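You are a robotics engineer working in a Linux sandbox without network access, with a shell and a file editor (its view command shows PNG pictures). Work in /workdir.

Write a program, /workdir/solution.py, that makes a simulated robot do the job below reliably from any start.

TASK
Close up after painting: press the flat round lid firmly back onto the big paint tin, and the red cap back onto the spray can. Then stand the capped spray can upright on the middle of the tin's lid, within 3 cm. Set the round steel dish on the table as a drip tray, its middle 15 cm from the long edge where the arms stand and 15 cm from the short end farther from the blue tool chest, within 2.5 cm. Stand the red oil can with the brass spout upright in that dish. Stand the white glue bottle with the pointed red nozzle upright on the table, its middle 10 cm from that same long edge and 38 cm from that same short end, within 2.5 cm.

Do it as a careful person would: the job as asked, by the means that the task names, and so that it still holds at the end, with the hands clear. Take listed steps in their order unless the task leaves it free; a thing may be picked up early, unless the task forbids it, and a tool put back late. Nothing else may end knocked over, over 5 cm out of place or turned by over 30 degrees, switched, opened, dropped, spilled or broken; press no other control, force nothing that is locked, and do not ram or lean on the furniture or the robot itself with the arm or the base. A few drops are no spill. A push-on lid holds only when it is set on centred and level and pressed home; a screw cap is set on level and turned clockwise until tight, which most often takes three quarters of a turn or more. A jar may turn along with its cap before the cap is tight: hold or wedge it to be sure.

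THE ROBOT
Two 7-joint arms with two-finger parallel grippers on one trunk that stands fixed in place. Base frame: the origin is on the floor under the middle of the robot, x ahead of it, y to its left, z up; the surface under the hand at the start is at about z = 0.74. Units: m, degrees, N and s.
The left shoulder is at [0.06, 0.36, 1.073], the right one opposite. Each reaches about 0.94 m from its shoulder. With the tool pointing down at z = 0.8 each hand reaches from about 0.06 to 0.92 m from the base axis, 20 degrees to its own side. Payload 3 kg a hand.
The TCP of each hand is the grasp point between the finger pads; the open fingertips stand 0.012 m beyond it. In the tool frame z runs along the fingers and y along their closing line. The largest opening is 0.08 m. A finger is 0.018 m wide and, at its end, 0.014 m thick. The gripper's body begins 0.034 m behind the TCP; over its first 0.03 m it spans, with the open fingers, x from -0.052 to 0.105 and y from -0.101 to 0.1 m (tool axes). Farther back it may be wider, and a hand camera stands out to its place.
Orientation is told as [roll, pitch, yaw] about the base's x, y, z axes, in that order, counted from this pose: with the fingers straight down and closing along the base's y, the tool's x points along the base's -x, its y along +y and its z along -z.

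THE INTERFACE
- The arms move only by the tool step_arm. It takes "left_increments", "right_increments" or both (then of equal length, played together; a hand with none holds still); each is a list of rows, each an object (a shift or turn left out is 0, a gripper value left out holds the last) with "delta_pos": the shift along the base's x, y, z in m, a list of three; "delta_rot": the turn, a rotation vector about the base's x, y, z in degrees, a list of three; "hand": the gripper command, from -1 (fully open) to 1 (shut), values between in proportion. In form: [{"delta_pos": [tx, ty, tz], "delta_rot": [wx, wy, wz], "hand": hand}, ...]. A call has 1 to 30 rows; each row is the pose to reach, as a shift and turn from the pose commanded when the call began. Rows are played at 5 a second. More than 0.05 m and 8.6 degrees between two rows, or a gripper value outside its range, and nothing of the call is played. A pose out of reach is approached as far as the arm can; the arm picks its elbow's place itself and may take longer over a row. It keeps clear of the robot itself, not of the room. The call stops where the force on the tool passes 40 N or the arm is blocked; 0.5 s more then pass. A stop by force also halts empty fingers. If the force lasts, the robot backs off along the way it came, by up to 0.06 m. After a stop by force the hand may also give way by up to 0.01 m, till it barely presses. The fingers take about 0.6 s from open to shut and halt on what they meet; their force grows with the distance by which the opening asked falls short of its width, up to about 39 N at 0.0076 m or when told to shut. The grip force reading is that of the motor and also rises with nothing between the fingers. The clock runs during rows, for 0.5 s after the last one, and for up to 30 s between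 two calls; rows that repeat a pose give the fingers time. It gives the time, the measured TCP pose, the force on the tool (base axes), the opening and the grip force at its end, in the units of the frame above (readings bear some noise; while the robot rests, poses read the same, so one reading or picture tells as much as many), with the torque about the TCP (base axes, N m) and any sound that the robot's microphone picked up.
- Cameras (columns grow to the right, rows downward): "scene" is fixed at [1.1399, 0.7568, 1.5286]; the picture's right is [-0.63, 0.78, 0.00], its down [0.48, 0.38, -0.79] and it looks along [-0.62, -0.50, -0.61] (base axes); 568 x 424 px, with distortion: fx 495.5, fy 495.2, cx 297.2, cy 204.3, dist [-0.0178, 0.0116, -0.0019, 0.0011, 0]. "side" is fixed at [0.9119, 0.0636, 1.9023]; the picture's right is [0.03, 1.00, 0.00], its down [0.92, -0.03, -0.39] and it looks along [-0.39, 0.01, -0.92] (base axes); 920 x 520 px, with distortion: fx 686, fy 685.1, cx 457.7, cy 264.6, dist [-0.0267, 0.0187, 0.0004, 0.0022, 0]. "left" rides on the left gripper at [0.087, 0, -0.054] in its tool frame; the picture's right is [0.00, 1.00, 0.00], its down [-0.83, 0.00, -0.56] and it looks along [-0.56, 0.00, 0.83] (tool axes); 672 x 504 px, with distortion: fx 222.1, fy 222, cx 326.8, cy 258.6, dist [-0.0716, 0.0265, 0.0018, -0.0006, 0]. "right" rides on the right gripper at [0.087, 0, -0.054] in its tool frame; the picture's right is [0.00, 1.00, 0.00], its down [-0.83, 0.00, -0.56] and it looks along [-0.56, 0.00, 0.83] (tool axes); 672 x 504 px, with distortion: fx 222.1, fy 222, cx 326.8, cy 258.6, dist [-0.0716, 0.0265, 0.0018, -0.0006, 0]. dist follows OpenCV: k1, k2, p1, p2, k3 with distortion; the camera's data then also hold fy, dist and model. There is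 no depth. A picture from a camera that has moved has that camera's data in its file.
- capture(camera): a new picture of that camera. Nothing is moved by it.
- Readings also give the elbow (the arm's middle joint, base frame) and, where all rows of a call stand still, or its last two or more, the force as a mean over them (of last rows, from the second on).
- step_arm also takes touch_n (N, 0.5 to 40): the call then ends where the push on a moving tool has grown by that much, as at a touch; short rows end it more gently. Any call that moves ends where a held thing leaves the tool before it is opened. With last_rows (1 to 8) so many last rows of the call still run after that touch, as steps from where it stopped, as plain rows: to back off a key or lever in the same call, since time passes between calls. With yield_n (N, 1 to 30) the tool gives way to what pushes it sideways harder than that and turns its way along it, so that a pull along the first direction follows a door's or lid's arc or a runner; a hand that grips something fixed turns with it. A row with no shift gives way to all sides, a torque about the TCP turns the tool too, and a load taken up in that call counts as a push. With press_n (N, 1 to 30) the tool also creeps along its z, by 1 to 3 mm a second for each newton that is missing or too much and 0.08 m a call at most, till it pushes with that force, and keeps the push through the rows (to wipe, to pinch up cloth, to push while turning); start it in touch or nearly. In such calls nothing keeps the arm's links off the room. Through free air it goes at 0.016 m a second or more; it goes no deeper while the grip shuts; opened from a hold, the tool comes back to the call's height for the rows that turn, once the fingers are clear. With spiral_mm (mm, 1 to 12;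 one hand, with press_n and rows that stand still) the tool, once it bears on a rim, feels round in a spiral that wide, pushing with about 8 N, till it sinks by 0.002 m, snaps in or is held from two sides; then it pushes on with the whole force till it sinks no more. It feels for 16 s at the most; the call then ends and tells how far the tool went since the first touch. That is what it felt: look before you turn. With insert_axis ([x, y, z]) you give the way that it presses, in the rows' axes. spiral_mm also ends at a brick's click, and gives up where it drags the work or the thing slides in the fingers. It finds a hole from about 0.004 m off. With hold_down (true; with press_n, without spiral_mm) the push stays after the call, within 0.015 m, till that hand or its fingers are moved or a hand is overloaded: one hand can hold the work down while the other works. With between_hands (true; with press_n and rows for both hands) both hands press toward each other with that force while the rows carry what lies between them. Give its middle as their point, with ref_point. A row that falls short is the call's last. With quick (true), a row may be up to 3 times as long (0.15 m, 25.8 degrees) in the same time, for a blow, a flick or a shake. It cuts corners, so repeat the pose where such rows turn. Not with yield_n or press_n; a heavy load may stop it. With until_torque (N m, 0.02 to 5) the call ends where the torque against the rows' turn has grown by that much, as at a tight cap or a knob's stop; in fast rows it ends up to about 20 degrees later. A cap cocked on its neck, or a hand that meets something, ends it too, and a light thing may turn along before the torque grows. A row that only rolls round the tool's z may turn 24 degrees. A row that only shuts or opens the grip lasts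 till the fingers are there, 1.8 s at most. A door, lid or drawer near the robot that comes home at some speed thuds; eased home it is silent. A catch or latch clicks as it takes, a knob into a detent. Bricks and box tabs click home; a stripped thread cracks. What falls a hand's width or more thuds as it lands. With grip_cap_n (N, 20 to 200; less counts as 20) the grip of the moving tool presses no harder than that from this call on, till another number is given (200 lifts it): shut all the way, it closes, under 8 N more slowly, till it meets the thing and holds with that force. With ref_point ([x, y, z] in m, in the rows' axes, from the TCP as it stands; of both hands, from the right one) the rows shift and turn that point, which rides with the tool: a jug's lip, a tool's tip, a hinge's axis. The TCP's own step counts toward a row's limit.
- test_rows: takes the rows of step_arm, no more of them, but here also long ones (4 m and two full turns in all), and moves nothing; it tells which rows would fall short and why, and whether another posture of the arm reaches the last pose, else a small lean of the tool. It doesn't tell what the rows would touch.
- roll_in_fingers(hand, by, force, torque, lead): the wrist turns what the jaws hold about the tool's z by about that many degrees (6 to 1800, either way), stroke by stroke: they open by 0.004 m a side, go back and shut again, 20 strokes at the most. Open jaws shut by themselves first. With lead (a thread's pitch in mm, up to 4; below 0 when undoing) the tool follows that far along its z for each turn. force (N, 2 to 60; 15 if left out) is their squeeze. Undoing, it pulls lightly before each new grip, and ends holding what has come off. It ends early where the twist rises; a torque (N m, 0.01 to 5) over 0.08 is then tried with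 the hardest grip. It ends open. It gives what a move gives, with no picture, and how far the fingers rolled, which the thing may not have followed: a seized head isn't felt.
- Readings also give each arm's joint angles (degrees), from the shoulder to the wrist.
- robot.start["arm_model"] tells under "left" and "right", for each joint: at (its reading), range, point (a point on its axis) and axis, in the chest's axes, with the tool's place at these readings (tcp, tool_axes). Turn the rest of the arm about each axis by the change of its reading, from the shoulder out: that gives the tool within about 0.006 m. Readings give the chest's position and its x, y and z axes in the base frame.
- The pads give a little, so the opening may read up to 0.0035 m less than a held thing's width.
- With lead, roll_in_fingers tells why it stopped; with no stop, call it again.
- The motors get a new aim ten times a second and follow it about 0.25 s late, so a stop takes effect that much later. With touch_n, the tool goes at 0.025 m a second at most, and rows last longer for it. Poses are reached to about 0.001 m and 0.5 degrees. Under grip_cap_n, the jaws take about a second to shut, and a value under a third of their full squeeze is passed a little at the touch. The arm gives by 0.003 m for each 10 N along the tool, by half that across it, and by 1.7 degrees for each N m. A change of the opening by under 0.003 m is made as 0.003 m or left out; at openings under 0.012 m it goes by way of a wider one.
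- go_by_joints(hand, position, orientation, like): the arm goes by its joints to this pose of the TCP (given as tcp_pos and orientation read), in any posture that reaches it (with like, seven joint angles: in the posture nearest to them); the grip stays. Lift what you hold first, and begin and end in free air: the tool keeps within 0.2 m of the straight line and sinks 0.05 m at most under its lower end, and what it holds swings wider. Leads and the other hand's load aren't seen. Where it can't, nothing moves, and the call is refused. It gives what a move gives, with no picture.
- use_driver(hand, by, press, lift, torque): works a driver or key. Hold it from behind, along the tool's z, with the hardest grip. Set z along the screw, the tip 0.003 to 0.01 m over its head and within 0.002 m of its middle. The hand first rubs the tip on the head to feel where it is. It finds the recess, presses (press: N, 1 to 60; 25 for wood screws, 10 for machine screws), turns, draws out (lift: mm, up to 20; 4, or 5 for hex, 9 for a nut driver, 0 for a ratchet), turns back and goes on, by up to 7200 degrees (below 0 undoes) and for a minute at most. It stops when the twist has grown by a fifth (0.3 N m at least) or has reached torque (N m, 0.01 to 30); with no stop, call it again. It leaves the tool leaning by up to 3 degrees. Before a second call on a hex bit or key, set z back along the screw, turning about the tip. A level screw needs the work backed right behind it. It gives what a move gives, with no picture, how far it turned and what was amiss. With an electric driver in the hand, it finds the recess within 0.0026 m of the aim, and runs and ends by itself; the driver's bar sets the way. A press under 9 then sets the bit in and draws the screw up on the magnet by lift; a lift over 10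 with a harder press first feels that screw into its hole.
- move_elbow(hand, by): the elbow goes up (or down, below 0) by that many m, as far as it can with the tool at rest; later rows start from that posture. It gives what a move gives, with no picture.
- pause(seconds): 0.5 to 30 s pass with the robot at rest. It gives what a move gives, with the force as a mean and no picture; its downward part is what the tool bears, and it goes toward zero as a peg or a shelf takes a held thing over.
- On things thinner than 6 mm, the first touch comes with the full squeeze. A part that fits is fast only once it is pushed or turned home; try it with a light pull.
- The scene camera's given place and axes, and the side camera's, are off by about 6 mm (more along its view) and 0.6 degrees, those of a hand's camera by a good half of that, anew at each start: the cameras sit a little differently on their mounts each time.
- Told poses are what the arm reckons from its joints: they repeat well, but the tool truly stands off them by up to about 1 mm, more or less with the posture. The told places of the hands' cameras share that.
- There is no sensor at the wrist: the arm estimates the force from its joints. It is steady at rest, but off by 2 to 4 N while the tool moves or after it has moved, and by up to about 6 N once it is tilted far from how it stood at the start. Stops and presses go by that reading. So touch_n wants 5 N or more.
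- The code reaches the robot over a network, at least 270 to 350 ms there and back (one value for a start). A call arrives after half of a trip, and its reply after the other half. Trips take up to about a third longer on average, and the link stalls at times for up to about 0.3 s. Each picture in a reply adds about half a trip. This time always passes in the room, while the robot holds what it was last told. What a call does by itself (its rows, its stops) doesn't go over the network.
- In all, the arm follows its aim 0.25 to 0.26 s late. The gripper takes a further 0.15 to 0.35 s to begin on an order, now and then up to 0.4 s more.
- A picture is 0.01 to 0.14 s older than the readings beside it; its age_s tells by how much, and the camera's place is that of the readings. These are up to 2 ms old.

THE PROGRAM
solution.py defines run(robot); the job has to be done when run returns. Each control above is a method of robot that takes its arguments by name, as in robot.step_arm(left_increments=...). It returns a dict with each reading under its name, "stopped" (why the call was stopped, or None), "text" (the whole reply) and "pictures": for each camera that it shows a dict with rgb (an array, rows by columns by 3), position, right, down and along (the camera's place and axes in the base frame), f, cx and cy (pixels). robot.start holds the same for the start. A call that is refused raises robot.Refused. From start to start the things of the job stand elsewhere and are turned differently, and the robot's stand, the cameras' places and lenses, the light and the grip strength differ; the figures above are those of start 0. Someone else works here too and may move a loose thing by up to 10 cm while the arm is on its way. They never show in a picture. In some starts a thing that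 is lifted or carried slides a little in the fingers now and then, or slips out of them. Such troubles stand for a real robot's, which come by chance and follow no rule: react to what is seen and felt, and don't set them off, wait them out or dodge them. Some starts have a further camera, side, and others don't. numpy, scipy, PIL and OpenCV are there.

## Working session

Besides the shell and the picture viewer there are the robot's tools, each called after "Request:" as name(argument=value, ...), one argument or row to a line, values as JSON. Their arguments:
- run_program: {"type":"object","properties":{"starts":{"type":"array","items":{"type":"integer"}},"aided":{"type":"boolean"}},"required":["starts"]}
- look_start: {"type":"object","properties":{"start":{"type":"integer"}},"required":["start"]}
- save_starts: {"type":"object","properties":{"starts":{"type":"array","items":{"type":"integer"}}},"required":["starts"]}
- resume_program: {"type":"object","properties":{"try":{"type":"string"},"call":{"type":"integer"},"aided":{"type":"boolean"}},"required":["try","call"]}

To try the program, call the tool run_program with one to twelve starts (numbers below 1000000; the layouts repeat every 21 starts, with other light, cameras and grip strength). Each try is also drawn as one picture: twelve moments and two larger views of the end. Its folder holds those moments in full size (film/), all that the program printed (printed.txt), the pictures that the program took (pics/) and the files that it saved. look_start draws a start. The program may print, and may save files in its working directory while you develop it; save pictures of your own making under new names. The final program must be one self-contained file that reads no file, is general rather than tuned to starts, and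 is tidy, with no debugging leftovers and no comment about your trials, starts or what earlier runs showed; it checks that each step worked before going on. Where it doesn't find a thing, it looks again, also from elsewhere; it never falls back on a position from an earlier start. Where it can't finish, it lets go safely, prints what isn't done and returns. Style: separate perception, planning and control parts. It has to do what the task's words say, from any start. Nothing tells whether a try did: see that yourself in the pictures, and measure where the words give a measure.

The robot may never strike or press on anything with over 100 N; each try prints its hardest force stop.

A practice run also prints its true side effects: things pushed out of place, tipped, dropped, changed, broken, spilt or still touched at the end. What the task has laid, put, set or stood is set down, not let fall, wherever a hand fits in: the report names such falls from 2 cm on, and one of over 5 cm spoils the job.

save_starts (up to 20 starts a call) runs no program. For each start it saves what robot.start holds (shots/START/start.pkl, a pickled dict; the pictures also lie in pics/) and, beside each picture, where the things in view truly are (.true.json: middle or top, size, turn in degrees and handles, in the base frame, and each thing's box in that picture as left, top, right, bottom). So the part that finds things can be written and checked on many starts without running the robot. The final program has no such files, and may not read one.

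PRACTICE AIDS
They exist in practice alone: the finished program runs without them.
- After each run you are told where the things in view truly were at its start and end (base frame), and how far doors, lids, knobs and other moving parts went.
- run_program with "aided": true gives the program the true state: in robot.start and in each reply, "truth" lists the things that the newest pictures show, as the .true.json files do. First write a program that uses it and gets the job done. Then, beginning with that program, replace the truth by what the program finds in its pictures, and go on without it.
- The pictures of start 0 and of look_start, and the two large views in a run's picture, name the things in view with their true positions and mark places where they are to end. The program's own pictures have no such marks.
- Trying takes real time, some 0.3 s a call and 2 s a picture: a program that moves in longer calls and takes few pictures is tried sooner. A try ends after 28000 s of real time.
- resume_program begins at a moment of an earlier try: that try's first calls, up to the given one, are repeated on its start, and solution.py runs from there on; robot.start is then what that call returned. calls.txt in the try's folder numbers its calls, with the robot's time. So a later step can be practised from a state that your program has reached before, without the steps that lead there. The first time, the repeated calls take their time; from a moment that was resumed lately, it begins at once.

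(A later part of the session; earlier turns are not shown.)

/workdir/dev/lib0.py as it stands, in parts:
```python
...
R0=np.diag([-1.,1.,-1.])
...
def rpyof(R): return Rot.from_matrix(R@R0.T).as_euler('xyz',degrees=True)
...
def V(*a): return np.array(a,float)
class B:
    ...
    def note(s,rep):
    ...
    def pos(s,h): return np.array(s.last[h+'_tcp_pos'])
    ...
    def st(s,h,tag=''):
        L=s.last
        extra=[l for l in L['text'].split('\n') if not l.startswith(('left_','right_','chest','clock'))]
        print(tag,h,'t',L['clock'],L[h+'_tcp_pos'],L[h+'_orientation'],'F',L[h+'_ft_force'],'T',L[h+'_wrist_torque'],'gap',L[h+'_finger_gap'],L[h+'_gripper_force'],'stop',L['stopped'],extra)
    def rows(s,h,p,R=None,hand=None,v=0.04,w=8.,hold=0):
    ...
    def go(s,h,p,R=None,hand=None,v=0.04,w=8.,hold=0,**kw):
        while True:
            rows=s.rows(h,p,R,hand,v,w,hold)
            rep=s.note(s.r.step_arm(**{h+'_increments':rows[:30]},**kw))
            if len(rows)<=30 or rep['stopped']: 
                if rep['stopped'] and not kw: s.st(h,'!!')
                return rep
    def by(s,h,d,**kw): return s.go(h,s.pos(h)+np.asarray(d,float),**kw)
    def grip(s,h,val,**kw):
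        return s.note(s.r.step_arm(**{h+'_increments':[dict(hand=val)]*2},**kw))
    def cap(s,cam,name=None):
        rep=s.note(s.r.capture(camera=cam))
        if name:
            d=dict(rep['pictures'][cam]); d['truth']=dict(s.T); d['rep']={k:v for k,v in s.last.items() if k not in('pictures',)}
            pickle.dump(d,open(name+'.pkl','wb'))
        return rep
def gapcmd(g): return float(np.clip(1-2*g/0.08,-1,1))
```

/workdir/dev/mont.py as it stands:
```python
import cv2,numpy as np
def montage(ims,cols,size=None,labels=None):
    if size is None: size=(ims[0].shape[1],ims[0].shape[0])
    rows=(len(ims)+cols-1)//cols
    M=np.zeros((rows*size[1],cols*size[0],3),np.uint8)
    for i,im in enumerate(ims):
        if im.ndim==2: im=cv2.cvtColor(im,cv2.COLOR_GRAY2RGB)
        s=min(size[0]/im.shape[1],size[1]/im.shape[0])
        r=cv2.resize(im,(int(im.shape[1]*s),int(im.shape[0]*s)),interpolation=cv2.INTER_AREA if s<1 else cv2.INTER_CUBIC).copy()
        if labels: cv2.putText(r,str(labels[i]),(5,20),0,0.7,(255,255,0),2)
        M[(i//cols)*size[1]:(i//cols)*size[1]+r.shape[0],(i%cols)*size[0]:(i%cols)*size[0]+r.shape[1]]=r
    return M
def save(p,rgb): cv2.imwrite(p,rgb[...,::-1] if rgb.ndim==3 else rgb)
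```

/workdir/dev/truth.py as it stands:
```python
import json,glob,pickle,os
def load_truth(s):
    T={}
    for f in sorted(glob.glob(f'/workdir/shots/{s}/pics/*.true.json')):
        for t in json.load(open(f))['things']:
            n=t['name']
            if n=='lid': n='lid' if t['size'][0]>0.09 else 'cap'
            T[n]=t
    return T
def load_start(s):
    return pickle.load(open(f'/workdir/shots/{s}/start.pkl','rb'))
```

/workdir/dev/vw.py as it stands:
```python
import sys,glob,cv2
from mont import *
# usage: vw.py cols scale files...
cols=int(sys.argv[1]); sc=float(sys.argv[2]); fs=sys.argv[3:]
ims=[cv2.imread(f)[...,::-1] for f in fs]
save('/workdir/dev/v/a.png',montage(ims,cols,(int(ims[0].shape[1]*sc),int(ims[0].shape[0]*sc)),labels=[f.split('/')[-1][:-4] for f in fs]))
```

View /workdir/dev/v/a.png

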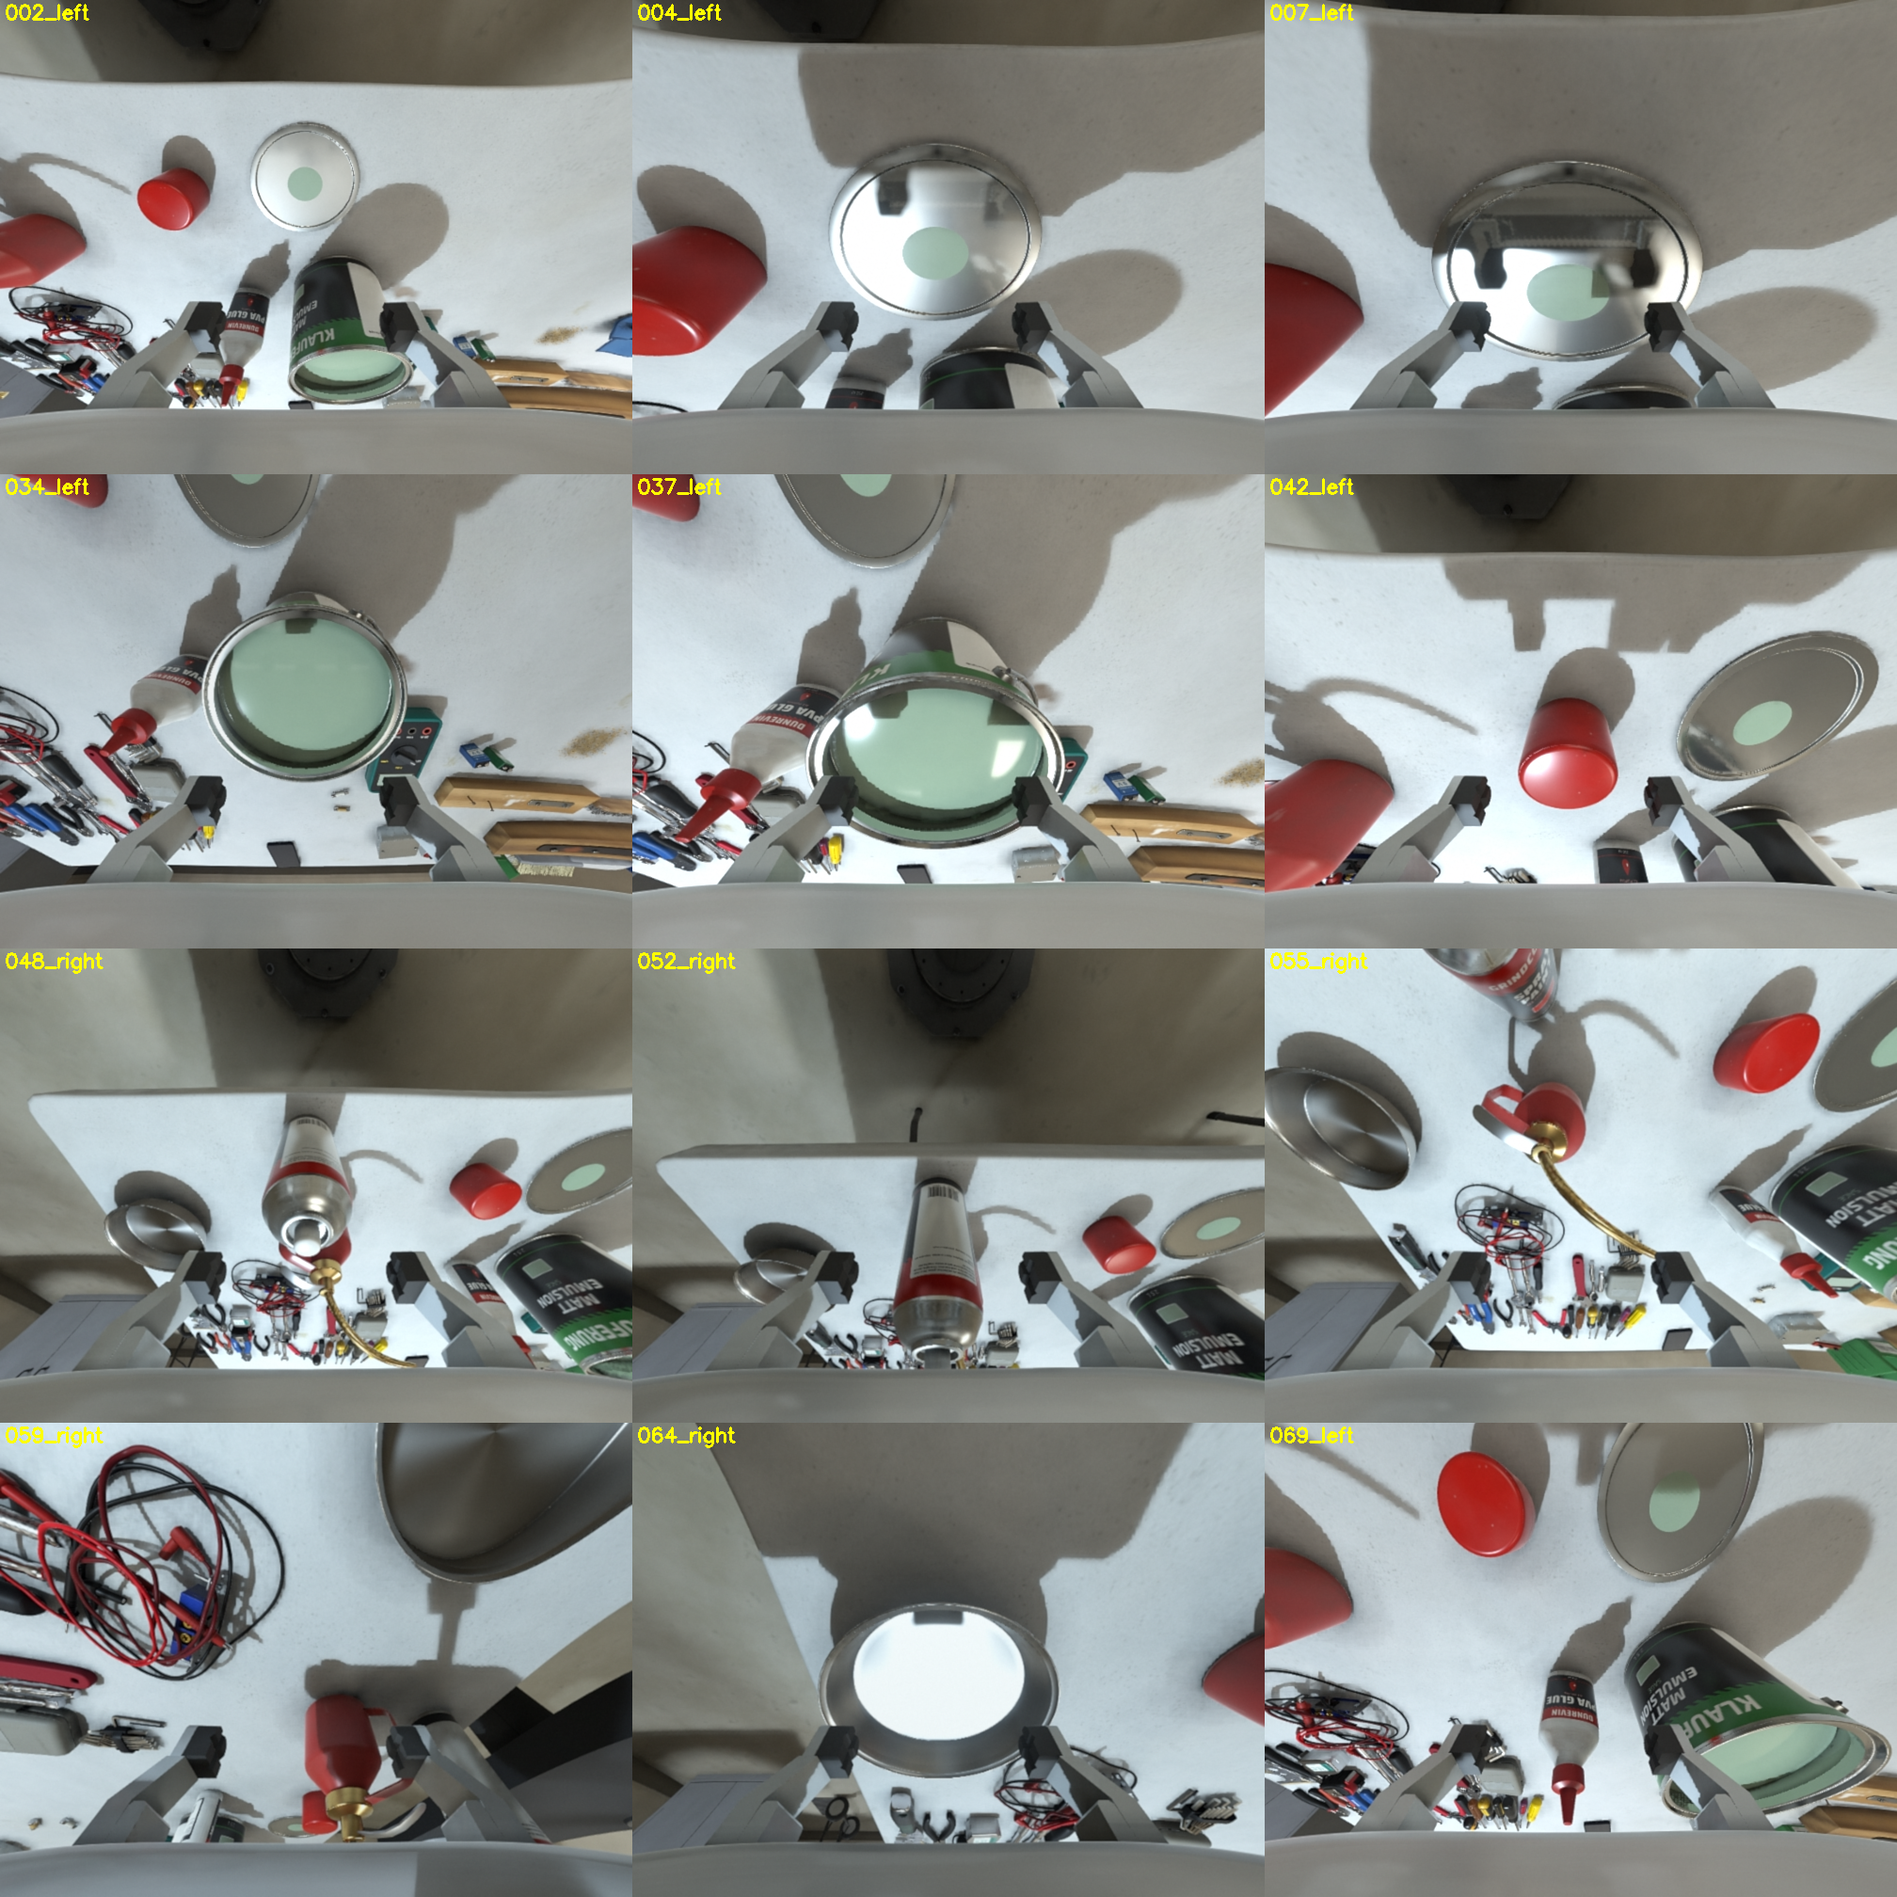

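```bash
cd /workdir/dev && cat > kin0.py <<'EOF'
class Kin:
    def __init__(s,start,h):
        m=start['arm_model'][h]; s.at=np.radians(m['at']); s.rng=np.radians(m['range'])
        c=np.array(start['chest position']); A=np.array(start['chest axes']).T
        s.pt=np.array(m['point'])@A.T+c; ax=np.array(m['axis'])@A.T; s.ax=ax/np.linalg.norm(ax,axis=1)[:,None]
        s.tcp=A@np.array(m['tcp'])+c; s.R=A@np.array(m['tool_axes']).T
        s.K=[np.array([[0,-a[2],a[1]],[a[2],0,-a[0]],[-a[1],a[0],0]]) for a in s.ax]; s.K2=[k@k for k in s.K]
    def fk(s,q):
        R=np.eye(3); t=np.zeros(3); P=np.zeros((7,3)); A=np.zeros((7,3))
        for i in range(7):
            P[i]=R@s.pt[i]+t; A[i]=R@s.ax[i]; d=q[i]-s.at[i]
            R=R@(np.eye(3)+np.sin(d)*s.K[i]+(1-np.cos(d))*s.K2[i]); t=P[i]-R@s.pt[i]
        return R@s.tcp+t,R@s.R,P,A
    def ik(s,p,R,q,it=100,center=0.05):
        q=np.array(q,float); mid=s.rng.mean(1); half=(s.rng[:,1]-s.rng[:,0])/2
        for k in range(it):
            pp,RR,P,A=s.fk(q)
            e=np.r_[p-pp,0.3*Rot.from_matrix(R@RR.T).as_rotvec()]
            J=np.vstack([np.cross(A,pp-P).T,0.3*A.T])
            Ji=J.T@np.linalg.inv(J@J.T+1e-4*np.eye(6))
            dq=Ji@e+(np.eye(7)-Ji@J)@(-center*((q-mid)/half)**5*(k<it-10)*5)
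            dq*=min(1,0.3/(np.abs(dq).max()+1e-9))
            q=np.clip(q+dq,s.rng[:,0],s.rng[:,1])
        return q,np.linalg.norm(e)
EOF
cat > t1.py <<'EOF'
exec(open('lib0.py').read()); exec(open('kin0.py').read())
from truth import *
np.set_printoptions(precision=3,suppress=True,linewidth=150)
def hit(c,uv,z):
    K=np.array([[c['f'],0,c['cx']],[0,c['fy'],c['cy']],[0,0,1]])
    n=cv2.undistortPoints(np.array([[uv]],float),K,c['dist'])[0,0]
    d=c['right']*n[0]+c['down']*n[1]+c['along']; return c['position']+d*(z-c['position'][2])/d[2]
d=load_start(0); c=d['pictures']['scene']
for uv in [(191,107),(465,222),(517,150)]: print(hit(c,uv,0.74))
c=load_start(4)['pictures']['side']
for uv in [(622,341),(745,318)]: print(hit(c,uv,0.74))
k=Kin(d,'left')
def side(az,up,dip=0):
    z=V(np.cos(np.radians(az))*np.cos(np.radians(dip)),np.sin(np.radians(az))*np.cos(np.radians(dip)),-np.sin(np.radians(dip))); x=np.cross(V(0,0,up),z); x/=np.linalg.norm(x); return np.c_[x,np.cross(z,x),z]
rs=np.random.RandomState(0)
for p,az in [((0.26,0.7,0.742),-30),((0.26,0.7,0.742),-50),((0.26,0.8,0.742),-30),((0.36,0.65,0.742),-30),((0.36,0.75,0.742),-30),((0.46,0.65,0.742),-30),((0.46,0.5,0.742),-45),((0.46,0.75,0.742),-30),((0.56,0.36,0.9),-60),((0.85,0.4,0.9),-40),((0.7,0.45,0.9),-50)]:
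    sols=[]
    for t in range(12):
        q,e=k.ik(V(*p),side(az,1),k.at+rs.randn(7)*0.7)
        if e<1e-3 and k.fk(q)[2][3][2]>1.1 and abs(q[2])<1.6: sols.append(q)
    print(p,az)
    sols.sort(key=lambda q:-min((q-k.rng[:,0])[:6].min(),(k.rng[:,1]-q)[:6].min()))
    for q in sols[:2]: P=k.fk(q)[2]; print('   ',np.degrees(q).round(),'elbow',P[3],'wrist',P[5])
EOF
python3 t1.py
```

```text
[ 0.139 -0.527  0.74 ]
[0.136 0.486 0.74 ]
[-0.289  0.466  0.74 ]
[0.165 0.493 0.74 ]
[-0.163  0.475  0.74 ]
(0.26, 0.7, 0.742) -30
    [-57.  60. -29. 118.  79. 116.  90.] elbow [0.196 0.641 1.168] wrist [0.081 0.803 0.83 ]
    [-56.  60. -30. 118.  79. 116.  90.] elbow [0.199 0.64  1.167] wrist [0.081 0.803 0.83 ]
(0.26, 0.7, 0.742) -50
    [-50.  67. -34. 105.  68. 123.  89.] elbow [0.228 0.633 1.135] wrist [0.128 0.86  0.83 ]
    [-50.  67. -35. 105.  68. 124.  89.] elbow [0.229 0.633 1.134] wrist [0.129 0.86  0.83 ]
(0.26, 0.8, 0.742) -30
(0.36, 0.65, 0.742) -30
    [-53.  54. -19. 125.  87. 105.  92.] elbow [0.222 0.615 1.196] wrist [0.179 0.751 0.83 ]
(0.36, 0.75, 0.742) -30
    [-61.  59. -17. 108.  84. 106. 102.] elbow [0.191 0.643 1.169] wrist [0.171 0.837 0.828]
    [-61.  59. -17. 108.  84. 106. 102.] elbow [0.191 0.643 1.169] wrist [0.171 0.837 0.828]
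(0.46, 0.65, 0.742) -30
    [-61.  53.   0. 119.  89.  90.  98.] elbow [0.207 0.624 1.197] wrist [0.274 0.743 0.829]
    [-61.  53.   0. 119.  89.  90.  98.] elbow [0.207 0.624 1.197] wrist [0.274 0.743 0.829]
(0.46, 0.5, 0.742) -45
    [-47.  50.  -2. 129.  87.  91.  91.] elbow [0.261 0.576 1.213] wrist [0.313 0.646 0.83 ]
    [-34.  51. -13. 129.  93. 100.  91.] elbow [0.296 0.541 1.208] wrist [0.313 0.646 0.83 ]
(0.46, 0.75, 0.742) -30
    [-62.  59.  -5. 102.  87.  95. 108.] elbow [0.202 0.64  1.163] wrist [0.267 0.83  0.825]
    [-61.  59.  -6. 102.  88.  96. 108.] elbow [0.205 0.639 1.163] wrist [0.267 0.83  0.825]
(0.56, 0.36, 0.9) -60
    [-50.  28.  26. 136.  89.  77. 108.] elbow [0.226 0.502 1.316] wrist [0.433 0.526 0.984]
    [-59.  31.  35. 136.  87.  73. 108.] elbow [0.214 0.524 1.31 ] wrist [0.433 0.526 0.984]
(0.85, 0.4, 0.9) -40
    [-45.  63.  45.  85.  92.  42. 118.] elbow [0.32  0.536 1.163] wrist [0.664 0.501 0.977]
    [-45.  63.  46.  85.  92.  42. 118.] elbow [0.32  0.536 1.162] wrist [0.664 0.501 0.977]
(0.7, 0.45, 0.9) -50
    [-47.  42.  25. 111.  93.  70. 117.] elbow [0.266 0.532 1.259] wrist [0.536 0.582 0.978]
    [-53.  44.  31. 111.  90.  67. 117.] elbow [0.257 0.548 1.253] wrist [0.536 0.583 0.978]
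```

```bash
cd /workdir/dev && cat >> kin0.py <<'EOF'
def side(az,up=-1,dip=0):
    z=V(np.cos(np.radians(az))*np.cos(np.radians(dip)),np.sin(np.radians(az))*np.cos(np.radians(dip)),-np.sin(np.radians(dip))); x=np.cross(V(0,0,up),z); x/=np.linalg.norm(x); return np.c_[x,np.cross(z,x),z]
def tr(b,n):
    t=b.T[n]; print('   TRUE',n,t['centre'],t['yaw'],t['tilt'],t['foot_top_z']); return V(*t['centre'])
def joints(b,h,p,R,like=None):
    kw={} if like is None else dict(like=[float(x) for x in like])
    return b.note(b.r.go_by_joints(hand=h,position=list(map(float,p)),orientation=list(map(float,rpyof(R))),**kw))
EOF
sed -i "s/'stop',L\['stopped'\],extra)/'q',L[h+'_joint angles'],[e[:200] for e in extra if 'joints allow' not in e])/" lib0.py
cat > e2.py <<'EOF'
def run(robot):
    b=B(robot); h='left'
    L=tr(b,'lid'); T=tr(b,'paint tin'); ex=b.T['table front strip']['top'][0]-0.13
    b.go(h,[L[0],L[1],0.95]); b.go(h,[L[0],L[1],0.762],hand=gapcmd(0.05))
    b.by(h,[0,0,-0.02],v=0.002,touch_n=5); b.st(h,'touch')
    z=b.pos(h)[2]
    b.go(h,[ex+0.03,0.58,z],v=0.015,press_n=8); b.st(h,'drag')
    b.by(h,[0,0,0.1]); b.cap(h); L=tr(b,'lid')
    R=side(-30); u=R[:,2]
    pre=L-u*(0.0735+0.04); pre[2]=0.7418
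    joints(b,h,pre+V(0,0,0.2),R,[-53,44,-19,125,87,105,-88]); b.st(h,'joints')
    b.go(h,pre,R,hand=gapcmd(0.03)); b.st(h,'pre'); b.cap(h); b.cap('scene')
    g=L-u*(0.0735-0.008); g[2]=0.7418
    b.go(h,g,R,v=0.008); b.st(h,'at'); b.cap(h)
    b.grip(h,1); b.st(h,'grip'); tr(b,'lid')
    b.by(h,[0,0,0.02],v=0.005); b.st(h,'lift'); b.cap(h); tr(b,'lid')
    b.by(h,[0,0,0.18],v=0.02); b.st(h,'lift'); b.cap(h); b.cap('scene'); tr(b,'lid')
    R=side(-50); u=R[:,2]
    g=T-u*(0.074+0.012+0.004); g[2]=0.93
    b.go(h,g,R,v=0.02,w=4); b.st(h,'over'); b.cap(h); b.cap('scene'); tr(b,'lid')
    g[2]=0.902
    b.go(h,g,R,v=0.005); b.st(h,'down'); tr(b,'lid')
    b.by(h,[0,0,-0.01],v=0.001,touch_n=5); b.st(h,'touch'); b.cap(h); tr(b,'lid')
    b.grip(h,gapcmd(0.025)); b.st(h,'open'); tr(b,'lid')
    b.by(h,-u*0.05,v=0.01); b.cap(h); b.cap('scene'); tr(b,'lid')
    b.by(h,[0,0,0.12])
    joints(b,h,[T[0]-0.02,T[1],1.02],R0,[0,10,0,110,0,60,0]); b.st(h,'joints'); b.cap(h); L=tr(b,'lid'); T=tr(b,'paint tin')
EOF
cat lib0.py kin0.py e2.py > ../solution.py
```

```text
(no output)
```

Request:
run_program(
  starts=[0],
  aided=true,
)

```text
start 0: the program ran to its end; ended at 48 s after 31 calls; force stops 0; side effects: none; picture: runs/004_start0/film.png
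truly, at the start (base frame, m): paint tin middle [0.678, 0.395, 0.818], turned -28.0 degrees; spray can middle [0.437, -0.067, 0.829], turned 138.0 degrees; lid middle [0.49, 0.34, 0.742], turned -90.0 degrees; steel parts dish middle [0.587, -0.3, 0.761], turned -78.0 degrees; table front strip top [0.51, 0.17, 0.74], turned -90.0 degrees; oil can middle [0.584, -0.021, 0.833], turned -123.0 degrees; parts dish top [0.587, -0.3, 0.754], turned -78.0 degrees; glue bottle middle [0.699, 0.244, 0.827], turned -103.0 degrees; red test probe middle [0.741, -0.138, 0.773], turned 155.0 degrees; wall switch middle [0.737, -0.121, 0.756], turned -98.0 degrees; lid middle [0.5, 0.18, 0.766], turned -90.0 degrees; red test lead middle [0.77, -0.137, 0.765]; red lead plug middle [0.756, -0.172, 0.744], turned 146.0 degrees; black test lead middle [0.764, -0.133, 0.747]; spare lead with a bare end middle [0.806, -0.119, 0.767]
truly, at the end (base frame, m): paint tin middle [0.678, 0.395, 0.818], turned -28.0 degrees; spray can middle [0.437, -0.067, 0.829], turned 138.0 degrees; lid middle [0.666, 0.411, 0.898], turned -111.0 degrees; steel parts dish middle [0.587, -0.3, 0.761], turned -78.0 degrees; table front strip top [0.51, 0.17, 0.74], turned -90.0 degrees; oil can middle [0.584, -0.021, 0.833], turned -123.0 degrees; parts dish top [0.587, -0.3, 0.754], turned -78.0 degrees; glue bottle middle [0.699, 0.244, 0.827], turned -103.0 degrees; multimeter dial middle [0.836, 0.56, 0.779], turned to -60.0 degrees (shut -60.0, open 60.0); multimeter middle [0.85, 0.56, 0.757], turned -90.0 degrees; lid middle [0.5, 0.18, 0.766], turned -90.0 degrees; red test probe middle [0.741, -0.138, 0.773], turned 155.0 degrees; wall switch toggle middle [0.723, -0.114, 0.756], turned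 to -26.0 degrees (shut -26.0, open 26.0); wall switch middle [0.737, -0.121, 0.756], turned -98.0 degrees; red test lead middle [0.77, -0.137, 0.765]; 3 mm hex key middle [0.817, 0.091, 0.757], turned -74.0 degrees
truly, parts that move: multimeter dial turns from -60 (shut) to 60 (open) degrees: -60 at the start, -60 to -60 on the way, -60 at the end; wall switch toggle turns from -26 (shut) to 26 (open) degrees: -26 at the start, -26 to -26 on the way, -26 at the end
 0.0 q [-27.0, 14.5, -48.5, 153.5, 78.7, 104.2, -76.0] []
pre left t 17.1 [0.3276, 0.5892, 0.7409] [-90.2, 0.0, 59.8] F [0.8, -6.3, -1.2] T [0.24, 0.01, 0.8] gap 0.0301 0.1 q [-40.1, 56.9, -28.9, 133.7, 90.0, 114.3, -96.4] []
at left t 20.2 [0.3652, 0.5679, 0.7421] [-89.6, 0.2, 60.6] F [-9.5, -0.8, -3.7] T [0.09, -0.04, 0.59] gap 0.0301 0.3 q [-36.4, 54.3, -25.9, 136.3, 96.1, 111.1, -94.7] []
grip left t 22.4 [0.3651, 0.5672, 0.7418] [-89.6, 0.1, 60.6] F [-10.1, -1.5, -0.7] T [0.37, 0.08, 0.52] gap 0.0025 38.8 q [-36.4, 54.3, -25.8, 136.4, 96.1, 111.1, -94.9] []
   TRUE lid [0.426, 0.533, 0.743] -90.0 1 [0.739, 0.747]
lift left t 24.2 [0.3699, 0.5654, 0.7626] [-89.9, 0.1, 60.3] F [1.4, -5.9, -3.4] T [0.08, -0.19, 0.58] gap 0.0025 39.2 q [-35.4, 50.4, -26.6, 138.7, 95.5, 110.6, -93.6] []
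   TRUE lid [0.431, 0.531, 0.764] -91.0 1 [0.76, 0.768]
lift left t 27.4 [0.369, 0.5652, 0.9426] [-89.8, 0.1, 60.3] F [-1.5, -5.1, -1.6] T [0.19, -0.13, 0.63] gap 0.0025 39.0 q [-26.8, 10.5, -40.4, 156.0, 85.6, 98.1, -74.6] []
   TRUE lid [0.43, 0.531, 0.944] -91.0 1 [0.94, 0.948]
over left t 32.1 [0.6206, 0.4642, 0.9303] [-90.1, 0.1, 40.1] F [-1.5, -5.4, -3.6] T [-0.07, -0.18, 0.44] gap 0.0025 38.6 q [-11.0, 29.0, -20.9, 126.6, 104.0, 94.1, -62.4] []
   TRUE lid [0.665, 0.41, 0.931] -111.0 1 [0.927, 0.935]
down left t 35.1 [0.6199, 0.4645, 0.902] [-90.1, -0.4, 40.1] F [0.2, -5.7, 0.2] T [0.22, 0.19, 0.46] gap 0.0025 38.7 q [-11.9, 33.2, -20.0, 125.0, 104.7, 95.3, -65.2] []
   TRUE lid [0.665, 0.411, 0.903] -111.0 1 [0.899, 0.907]
touch left t 37.5 [0.62, 0.4642, 0.8984] [-90.1, -0.4, 40.1] F [-0.3, -4.2, -0.7] T [0.01, 0.0, 0.36] gap 0.0025 39.4 q [-12.0, 33.7, -19.8, 124.8, 104.8, 95.4, -65.5] ["stopped in row 8 (left hand): the force on the tool changed by as much as was asked; the commanded pose now lies on the row's line, as far along as the tool got"]
   TRUE lid [0.665, 0.411, 0.9] -111.0 2 [0.896, 0.905]
open left t 39.9 [0.62, 0.4642, 0.8984] [-90.1, -0.4, 40.1] F [-0.3, -4.4, -1.5] T [0.0, 0.0, 0.36] gap 0.0247 0.1 q [-12.0, 33.7, -19.8, 124.8, 104.8, 95.4, -65.5] []
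   TRUE lid [0.666, 0.411, 0.898] -111.0 5 [0.887, 0.909]
   TRUE lid [0.666, 0.411, 0.898] -111.0 5 [0.887, 0.909]
joints left t 47.5 [0.6581, 0.3949, 1.0196] [0.1, -0.1, -0.2] F [-2.0, -2.5, -1.0] T [0.26, -0.27, -0.04] gap 0.0247 0.2 q [1.0, 11.5, -4.5, 111.4, 1.0, 57.0, -4.2] []
   TRUE lid [0.666, 0.411, 0.898] -111.0 5 [0.887, 0.909]
   TRUE paint tin [0.678, 0.395, 0.818] -28.0 0 [0.74, 0.897]
```

```bash
cd /workdir/runs; R=$(ls -d * | tail -1); cat $R/printed.txt; ls $R/pics/*.png; cd ../dev; python3 vw.py 4 0.7 $(ls ../runs/$R/pics/*.png | grep -v /000_)
```

```text
   TRUE lid [0.49, 0.34, 0.742] -90.0 0 [0.74, 0.743]
   TRUE paint tin [0.678, 0.395, 0.818] -28.0 0 [0.74, 0.897]
touch left t 5.7 [0.4899, 0.3399, 0.7558] [0.0, 0.0, 0.0] F [0.0, -1.8, -0.2] T [0.3, -0.13, 0.06] gap 0.05 0.1 q [1.8, 23.6, 0.5, 147.6, -1.4, 8.8, 3.7] ["stopped in row 5 (left hand): the force on the tool changed by as much as was asked; the commanded pose now lies on the row's line, as far along as the tool got"]
drag left t 10.0 [0.4105, 0.5797, 0.7554] [-0.4, -0.1, 0.0] F [2.1, -3.0, 5.4] T [-0.3, -0.07, 0.1] gap 0.0504 1.7 q [-36.4, 22.6, 2.9, 150.4, -5.5, 7.3, -28.3] []
   TRUE lid [0.426, 0.533, 0.742] -91.0 0 [0.74, 0.743]
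joints left t 15.0 [0.3279, 0.5902, 0.942] [-89.9, 0.0, 59.9] F [-1.5, -4.7, 0.2] T [0.17, 0.05, 0.52] gap 0.05 0.0 q [-27.0, 14.5, -48.5, 153.5, 78.7, 104.2, -76.0] []
pre left t 17.1 [0.3276, 0.5892, 0.7409] [-90.2, 0.0, 59.8] F [0.8, -6.3, -1.2] T [0.24, 0.01, 0.8] gap 0.0301 0.1 q [-40.1, 56.9, -28.9, 133.7, 90.0, 114.3, -96.4] []
at left t 20.2 [0.3652, 0.5679, 0.7421] [-89.6, 0.2, 60.6] F [-9.5, -0.8, -3.7] T [0.09, -0.04, 0.59] gap 0.0301 0.3 q [-36.4, 54.3, -25.9, 136.3, 96.1, 111.1, -94.7] []
grip left t 22.4 [0.3651, 0.5672, 0.7418] [-89.6, 0.1, 60.6] F [-10.1, -1.5, -0.7] T [0.37, 0.08, 0.52] gap 0.0025 38.8 q [-36.4, 54.3, -25.8, 136.4, 96.1, 111.1, -94.9] []
   TRUE lid [0.426, 0.533, 0.743] -90.0 1 [0.739, 0.747]
lift left t 24.2 [0.3699, 0.5654, 0.7626] [-89.9, 0.1, 60.3] F [1.4, -5.9, -3.4] T [0.08, -0.19, 0.58] gap 0.0025 39.2 q [-35.4, 50.4, -26.6, 138.7, 95.5, 110.6, -93.6] []
   TRUE lid [0.431, 0.531, 0.764] -91.0 1 [0.76, 0.768]
lift left t 27.4 [0.369, 0.5652, 0.9426] [-89.8, 0.1, 60.3] F [-1.5, -5.1, -1.6] T [0.19, -0.13, 0.63] gap 0.0025 39.0 q [-26.8, 10.5, -40.4, 156.0, 85.6, 98.1, -74.6] []
   TRUE lid [0.43, 0.531, 0.944] -91.0 1 [0.94, 0.948]
over left t 32.1 [0.6206, 0.4642, 0.9303] [-90.1, 0.1, 40.1] F [-1.5, -5.4, -3.6] T [-0.07, -0.18, 0.44] gap 0.0025 38.6 q [-11.0, 29.0, -20.9, 126.6, 104.0, 94.1, -62.4] []
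   TRUE lid [0.665, 0.41, 0.931] -111.0 1 [0.927, 0.935]
down left t 35.1 [0.6199, 0.4645, 0.902] [-90.1, -0.4, 40.1] F [0.2, -5.7, 0.2] T [0.22, 0.19, 0.46] gap 0.0025 38.7 q [-11.9, 33.2, -20.0, 125.0, 104.7, 95.3, -65.2] []
   TRUE lid [0.665, 0.411, 0.903] -111.0 1 [0.899, 0.907]
touch left t 37.5 [0.62, 0.4642, 0.8984] [-90.1, -0.4, 40.1] F [-0.3, -4.2, -0.7] T [0.01, 0.0, 0.36] gap 0.0025 39.4 q [-12.0, 33.7, -19.8, 124.8, 104.8, 95.4, -65.5] ["stopped in row 8 (left hand): the force on the tool changed by as much as was asked; the commanded pose now lies on the row's line, as far along as the tool got"]
   TRUE lid [0.665, 0.411, 0.9] -111.0 2 [0.896, 0.905]
open left t 39.9 [0.62, 0.4642, 0.8984] [-90.1, -0.4, 40.1] F [-0.3, -4.4, -1.5] T [0.0, 0.0, 0.36] gap 0.0247 0.1 q [-12.0, 33.7, -19.8, 124.8, 104.8, 95.4, -65.5] []
   TRUE lid [0.666, 0.411, 0.898] -111.0 5 [0.887, 0.909]
   TRUE lid [0.666, 0.411, 0.898] -111.0 5 [0.887, 0.909]
joints left t 47.5 [0.6581, 0.3949, 1.0196] [0.1, -0.1, -0.2] F [-2.0, -2.5, -1.0] T [0.26, -0.27, -0.04] gap 0.0247 0.2 q [1.0, 11.5, -4.5, 111.4, 1.0, 57.0, -4.2] []
   TRUE lid [0.666, 0.411, 0.898] -111.0 5 [0.887, 0.909]
   TRUE paint tin [0.678, 0.395, 0.818] -28.0 0 [0.74, 0.897]
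004_start0/pics/000_left.png
004_start0/pics/000_right.png
004_start0/pics/000_scene.png
004_start0/pics/000_side.png
004_start0/pics/008_left.png
004_start0/pics/012_left.png
004_start0/pics/013_scene.png
004_start0/pics/015_left.png
004_start0/pics/019_left.png
004_start0/pics/021_left.png
004_start0/pics/022_scene.png
004_start0/pics/024_left.png
004_start0/pics/025_scene.png
004_start0/pics/028_left.png
004_start0/pics/032_left.png
004_start0/pics/033_scene.png
004_start0/pics/036_left.png
```

View /workdir/dev/v/a.png

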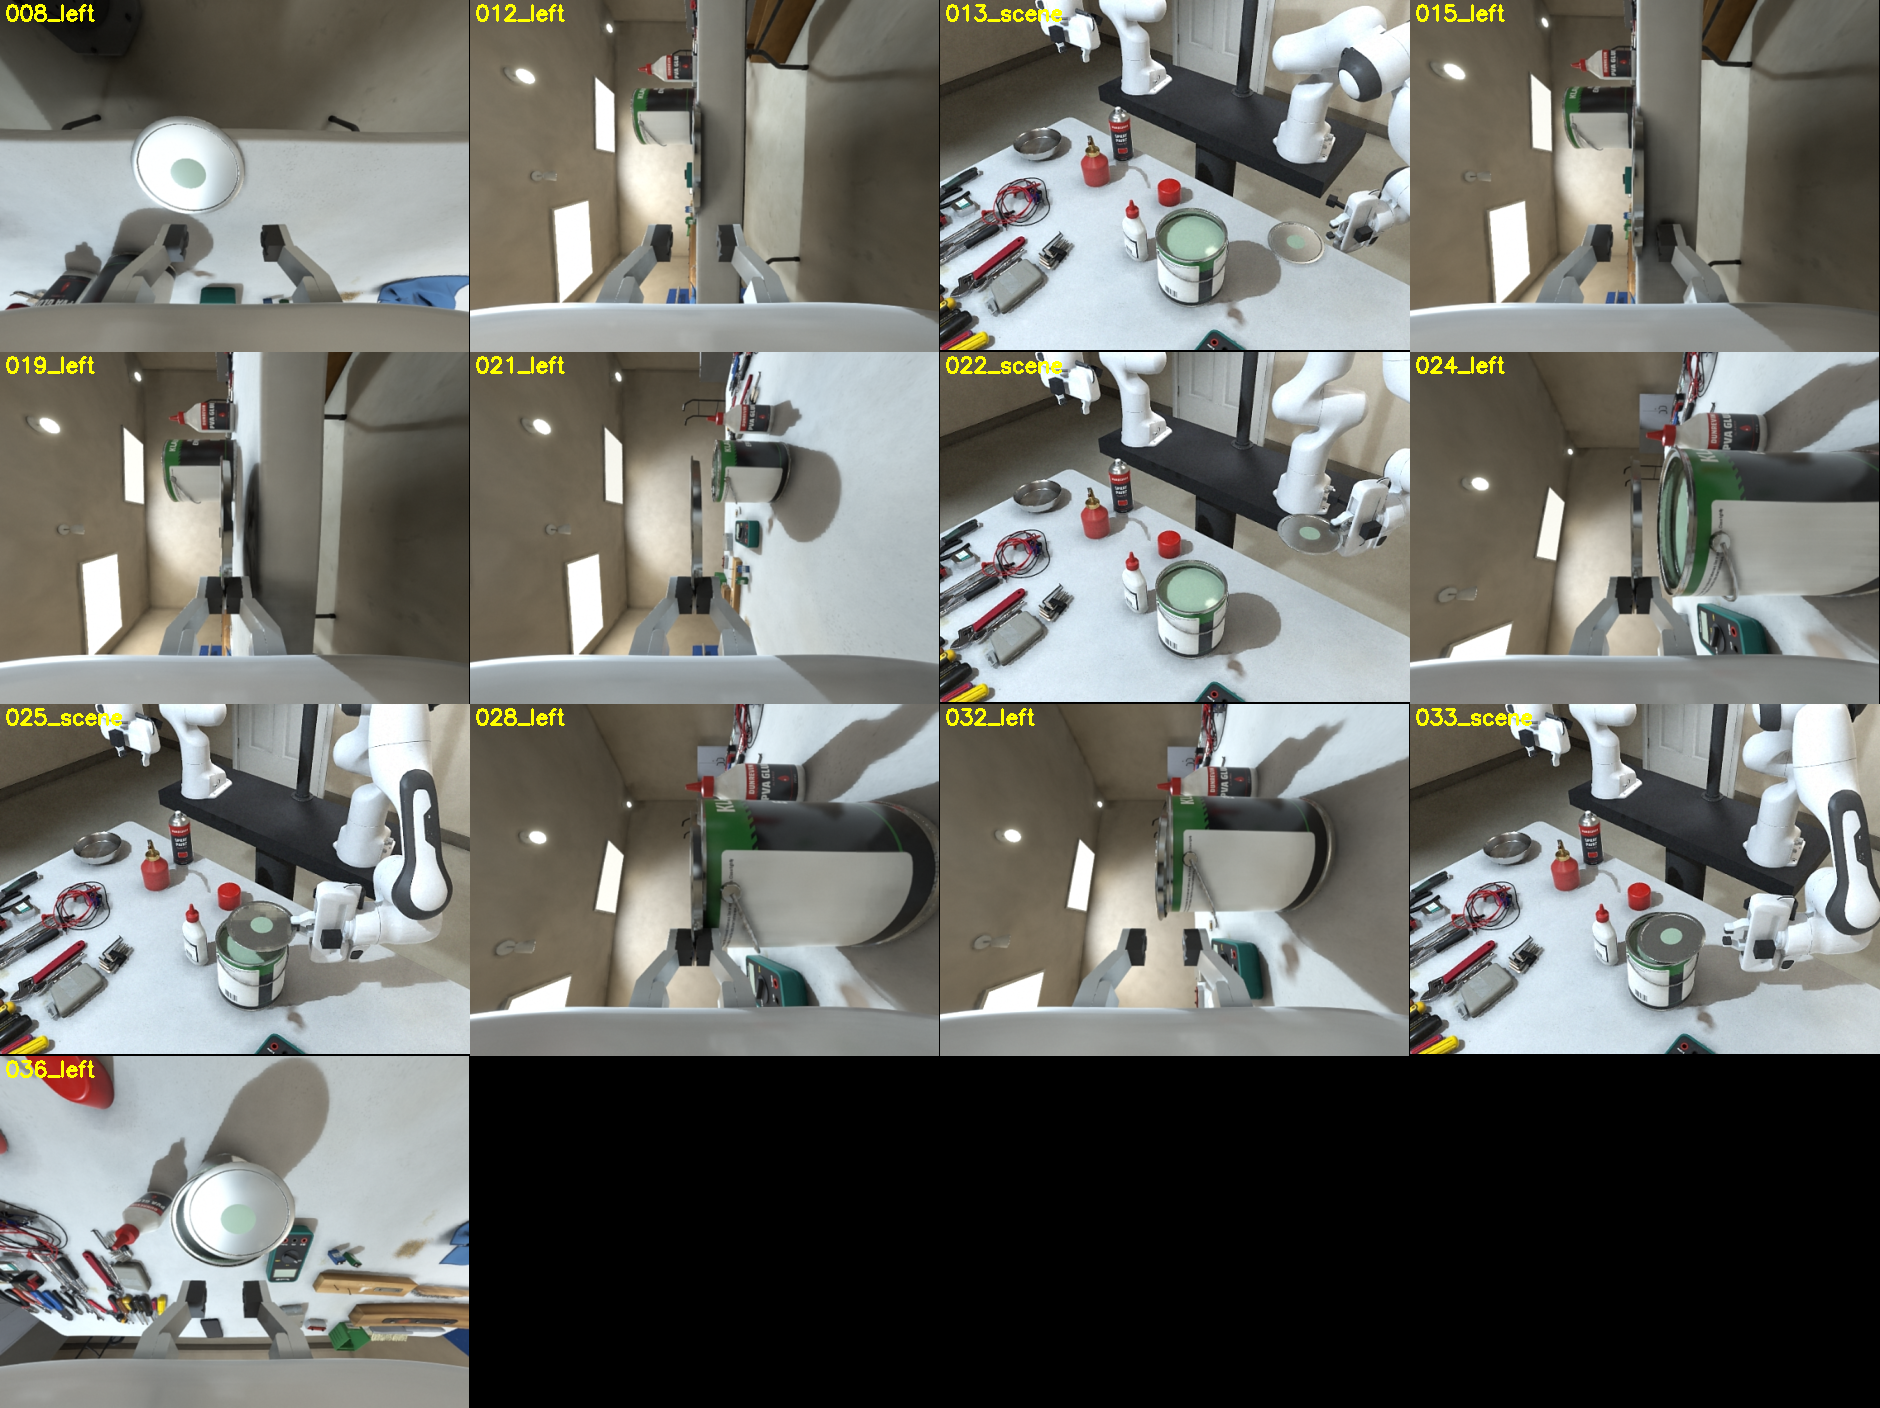

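```bash
cd /workdir/dev && python3 -c "
from mont import *
P='../runs/004_start0/pics/'
ims=[np.rot90(cv2.imread(P+f+'_left.png')[100:400,270:420,::-1],-1) for f in ['021','024','028','032']]
ims.append(cv2.imread(P+'036_left.png')[130:320,220:440,::-1]); ims.append(cv2.imread('../runs/003_start0/pics/034_left.png')[120:340,200:450,::-1])
save('v/a.png',montage(ims,2,(900,450)))"
```

```text
(no output)
```

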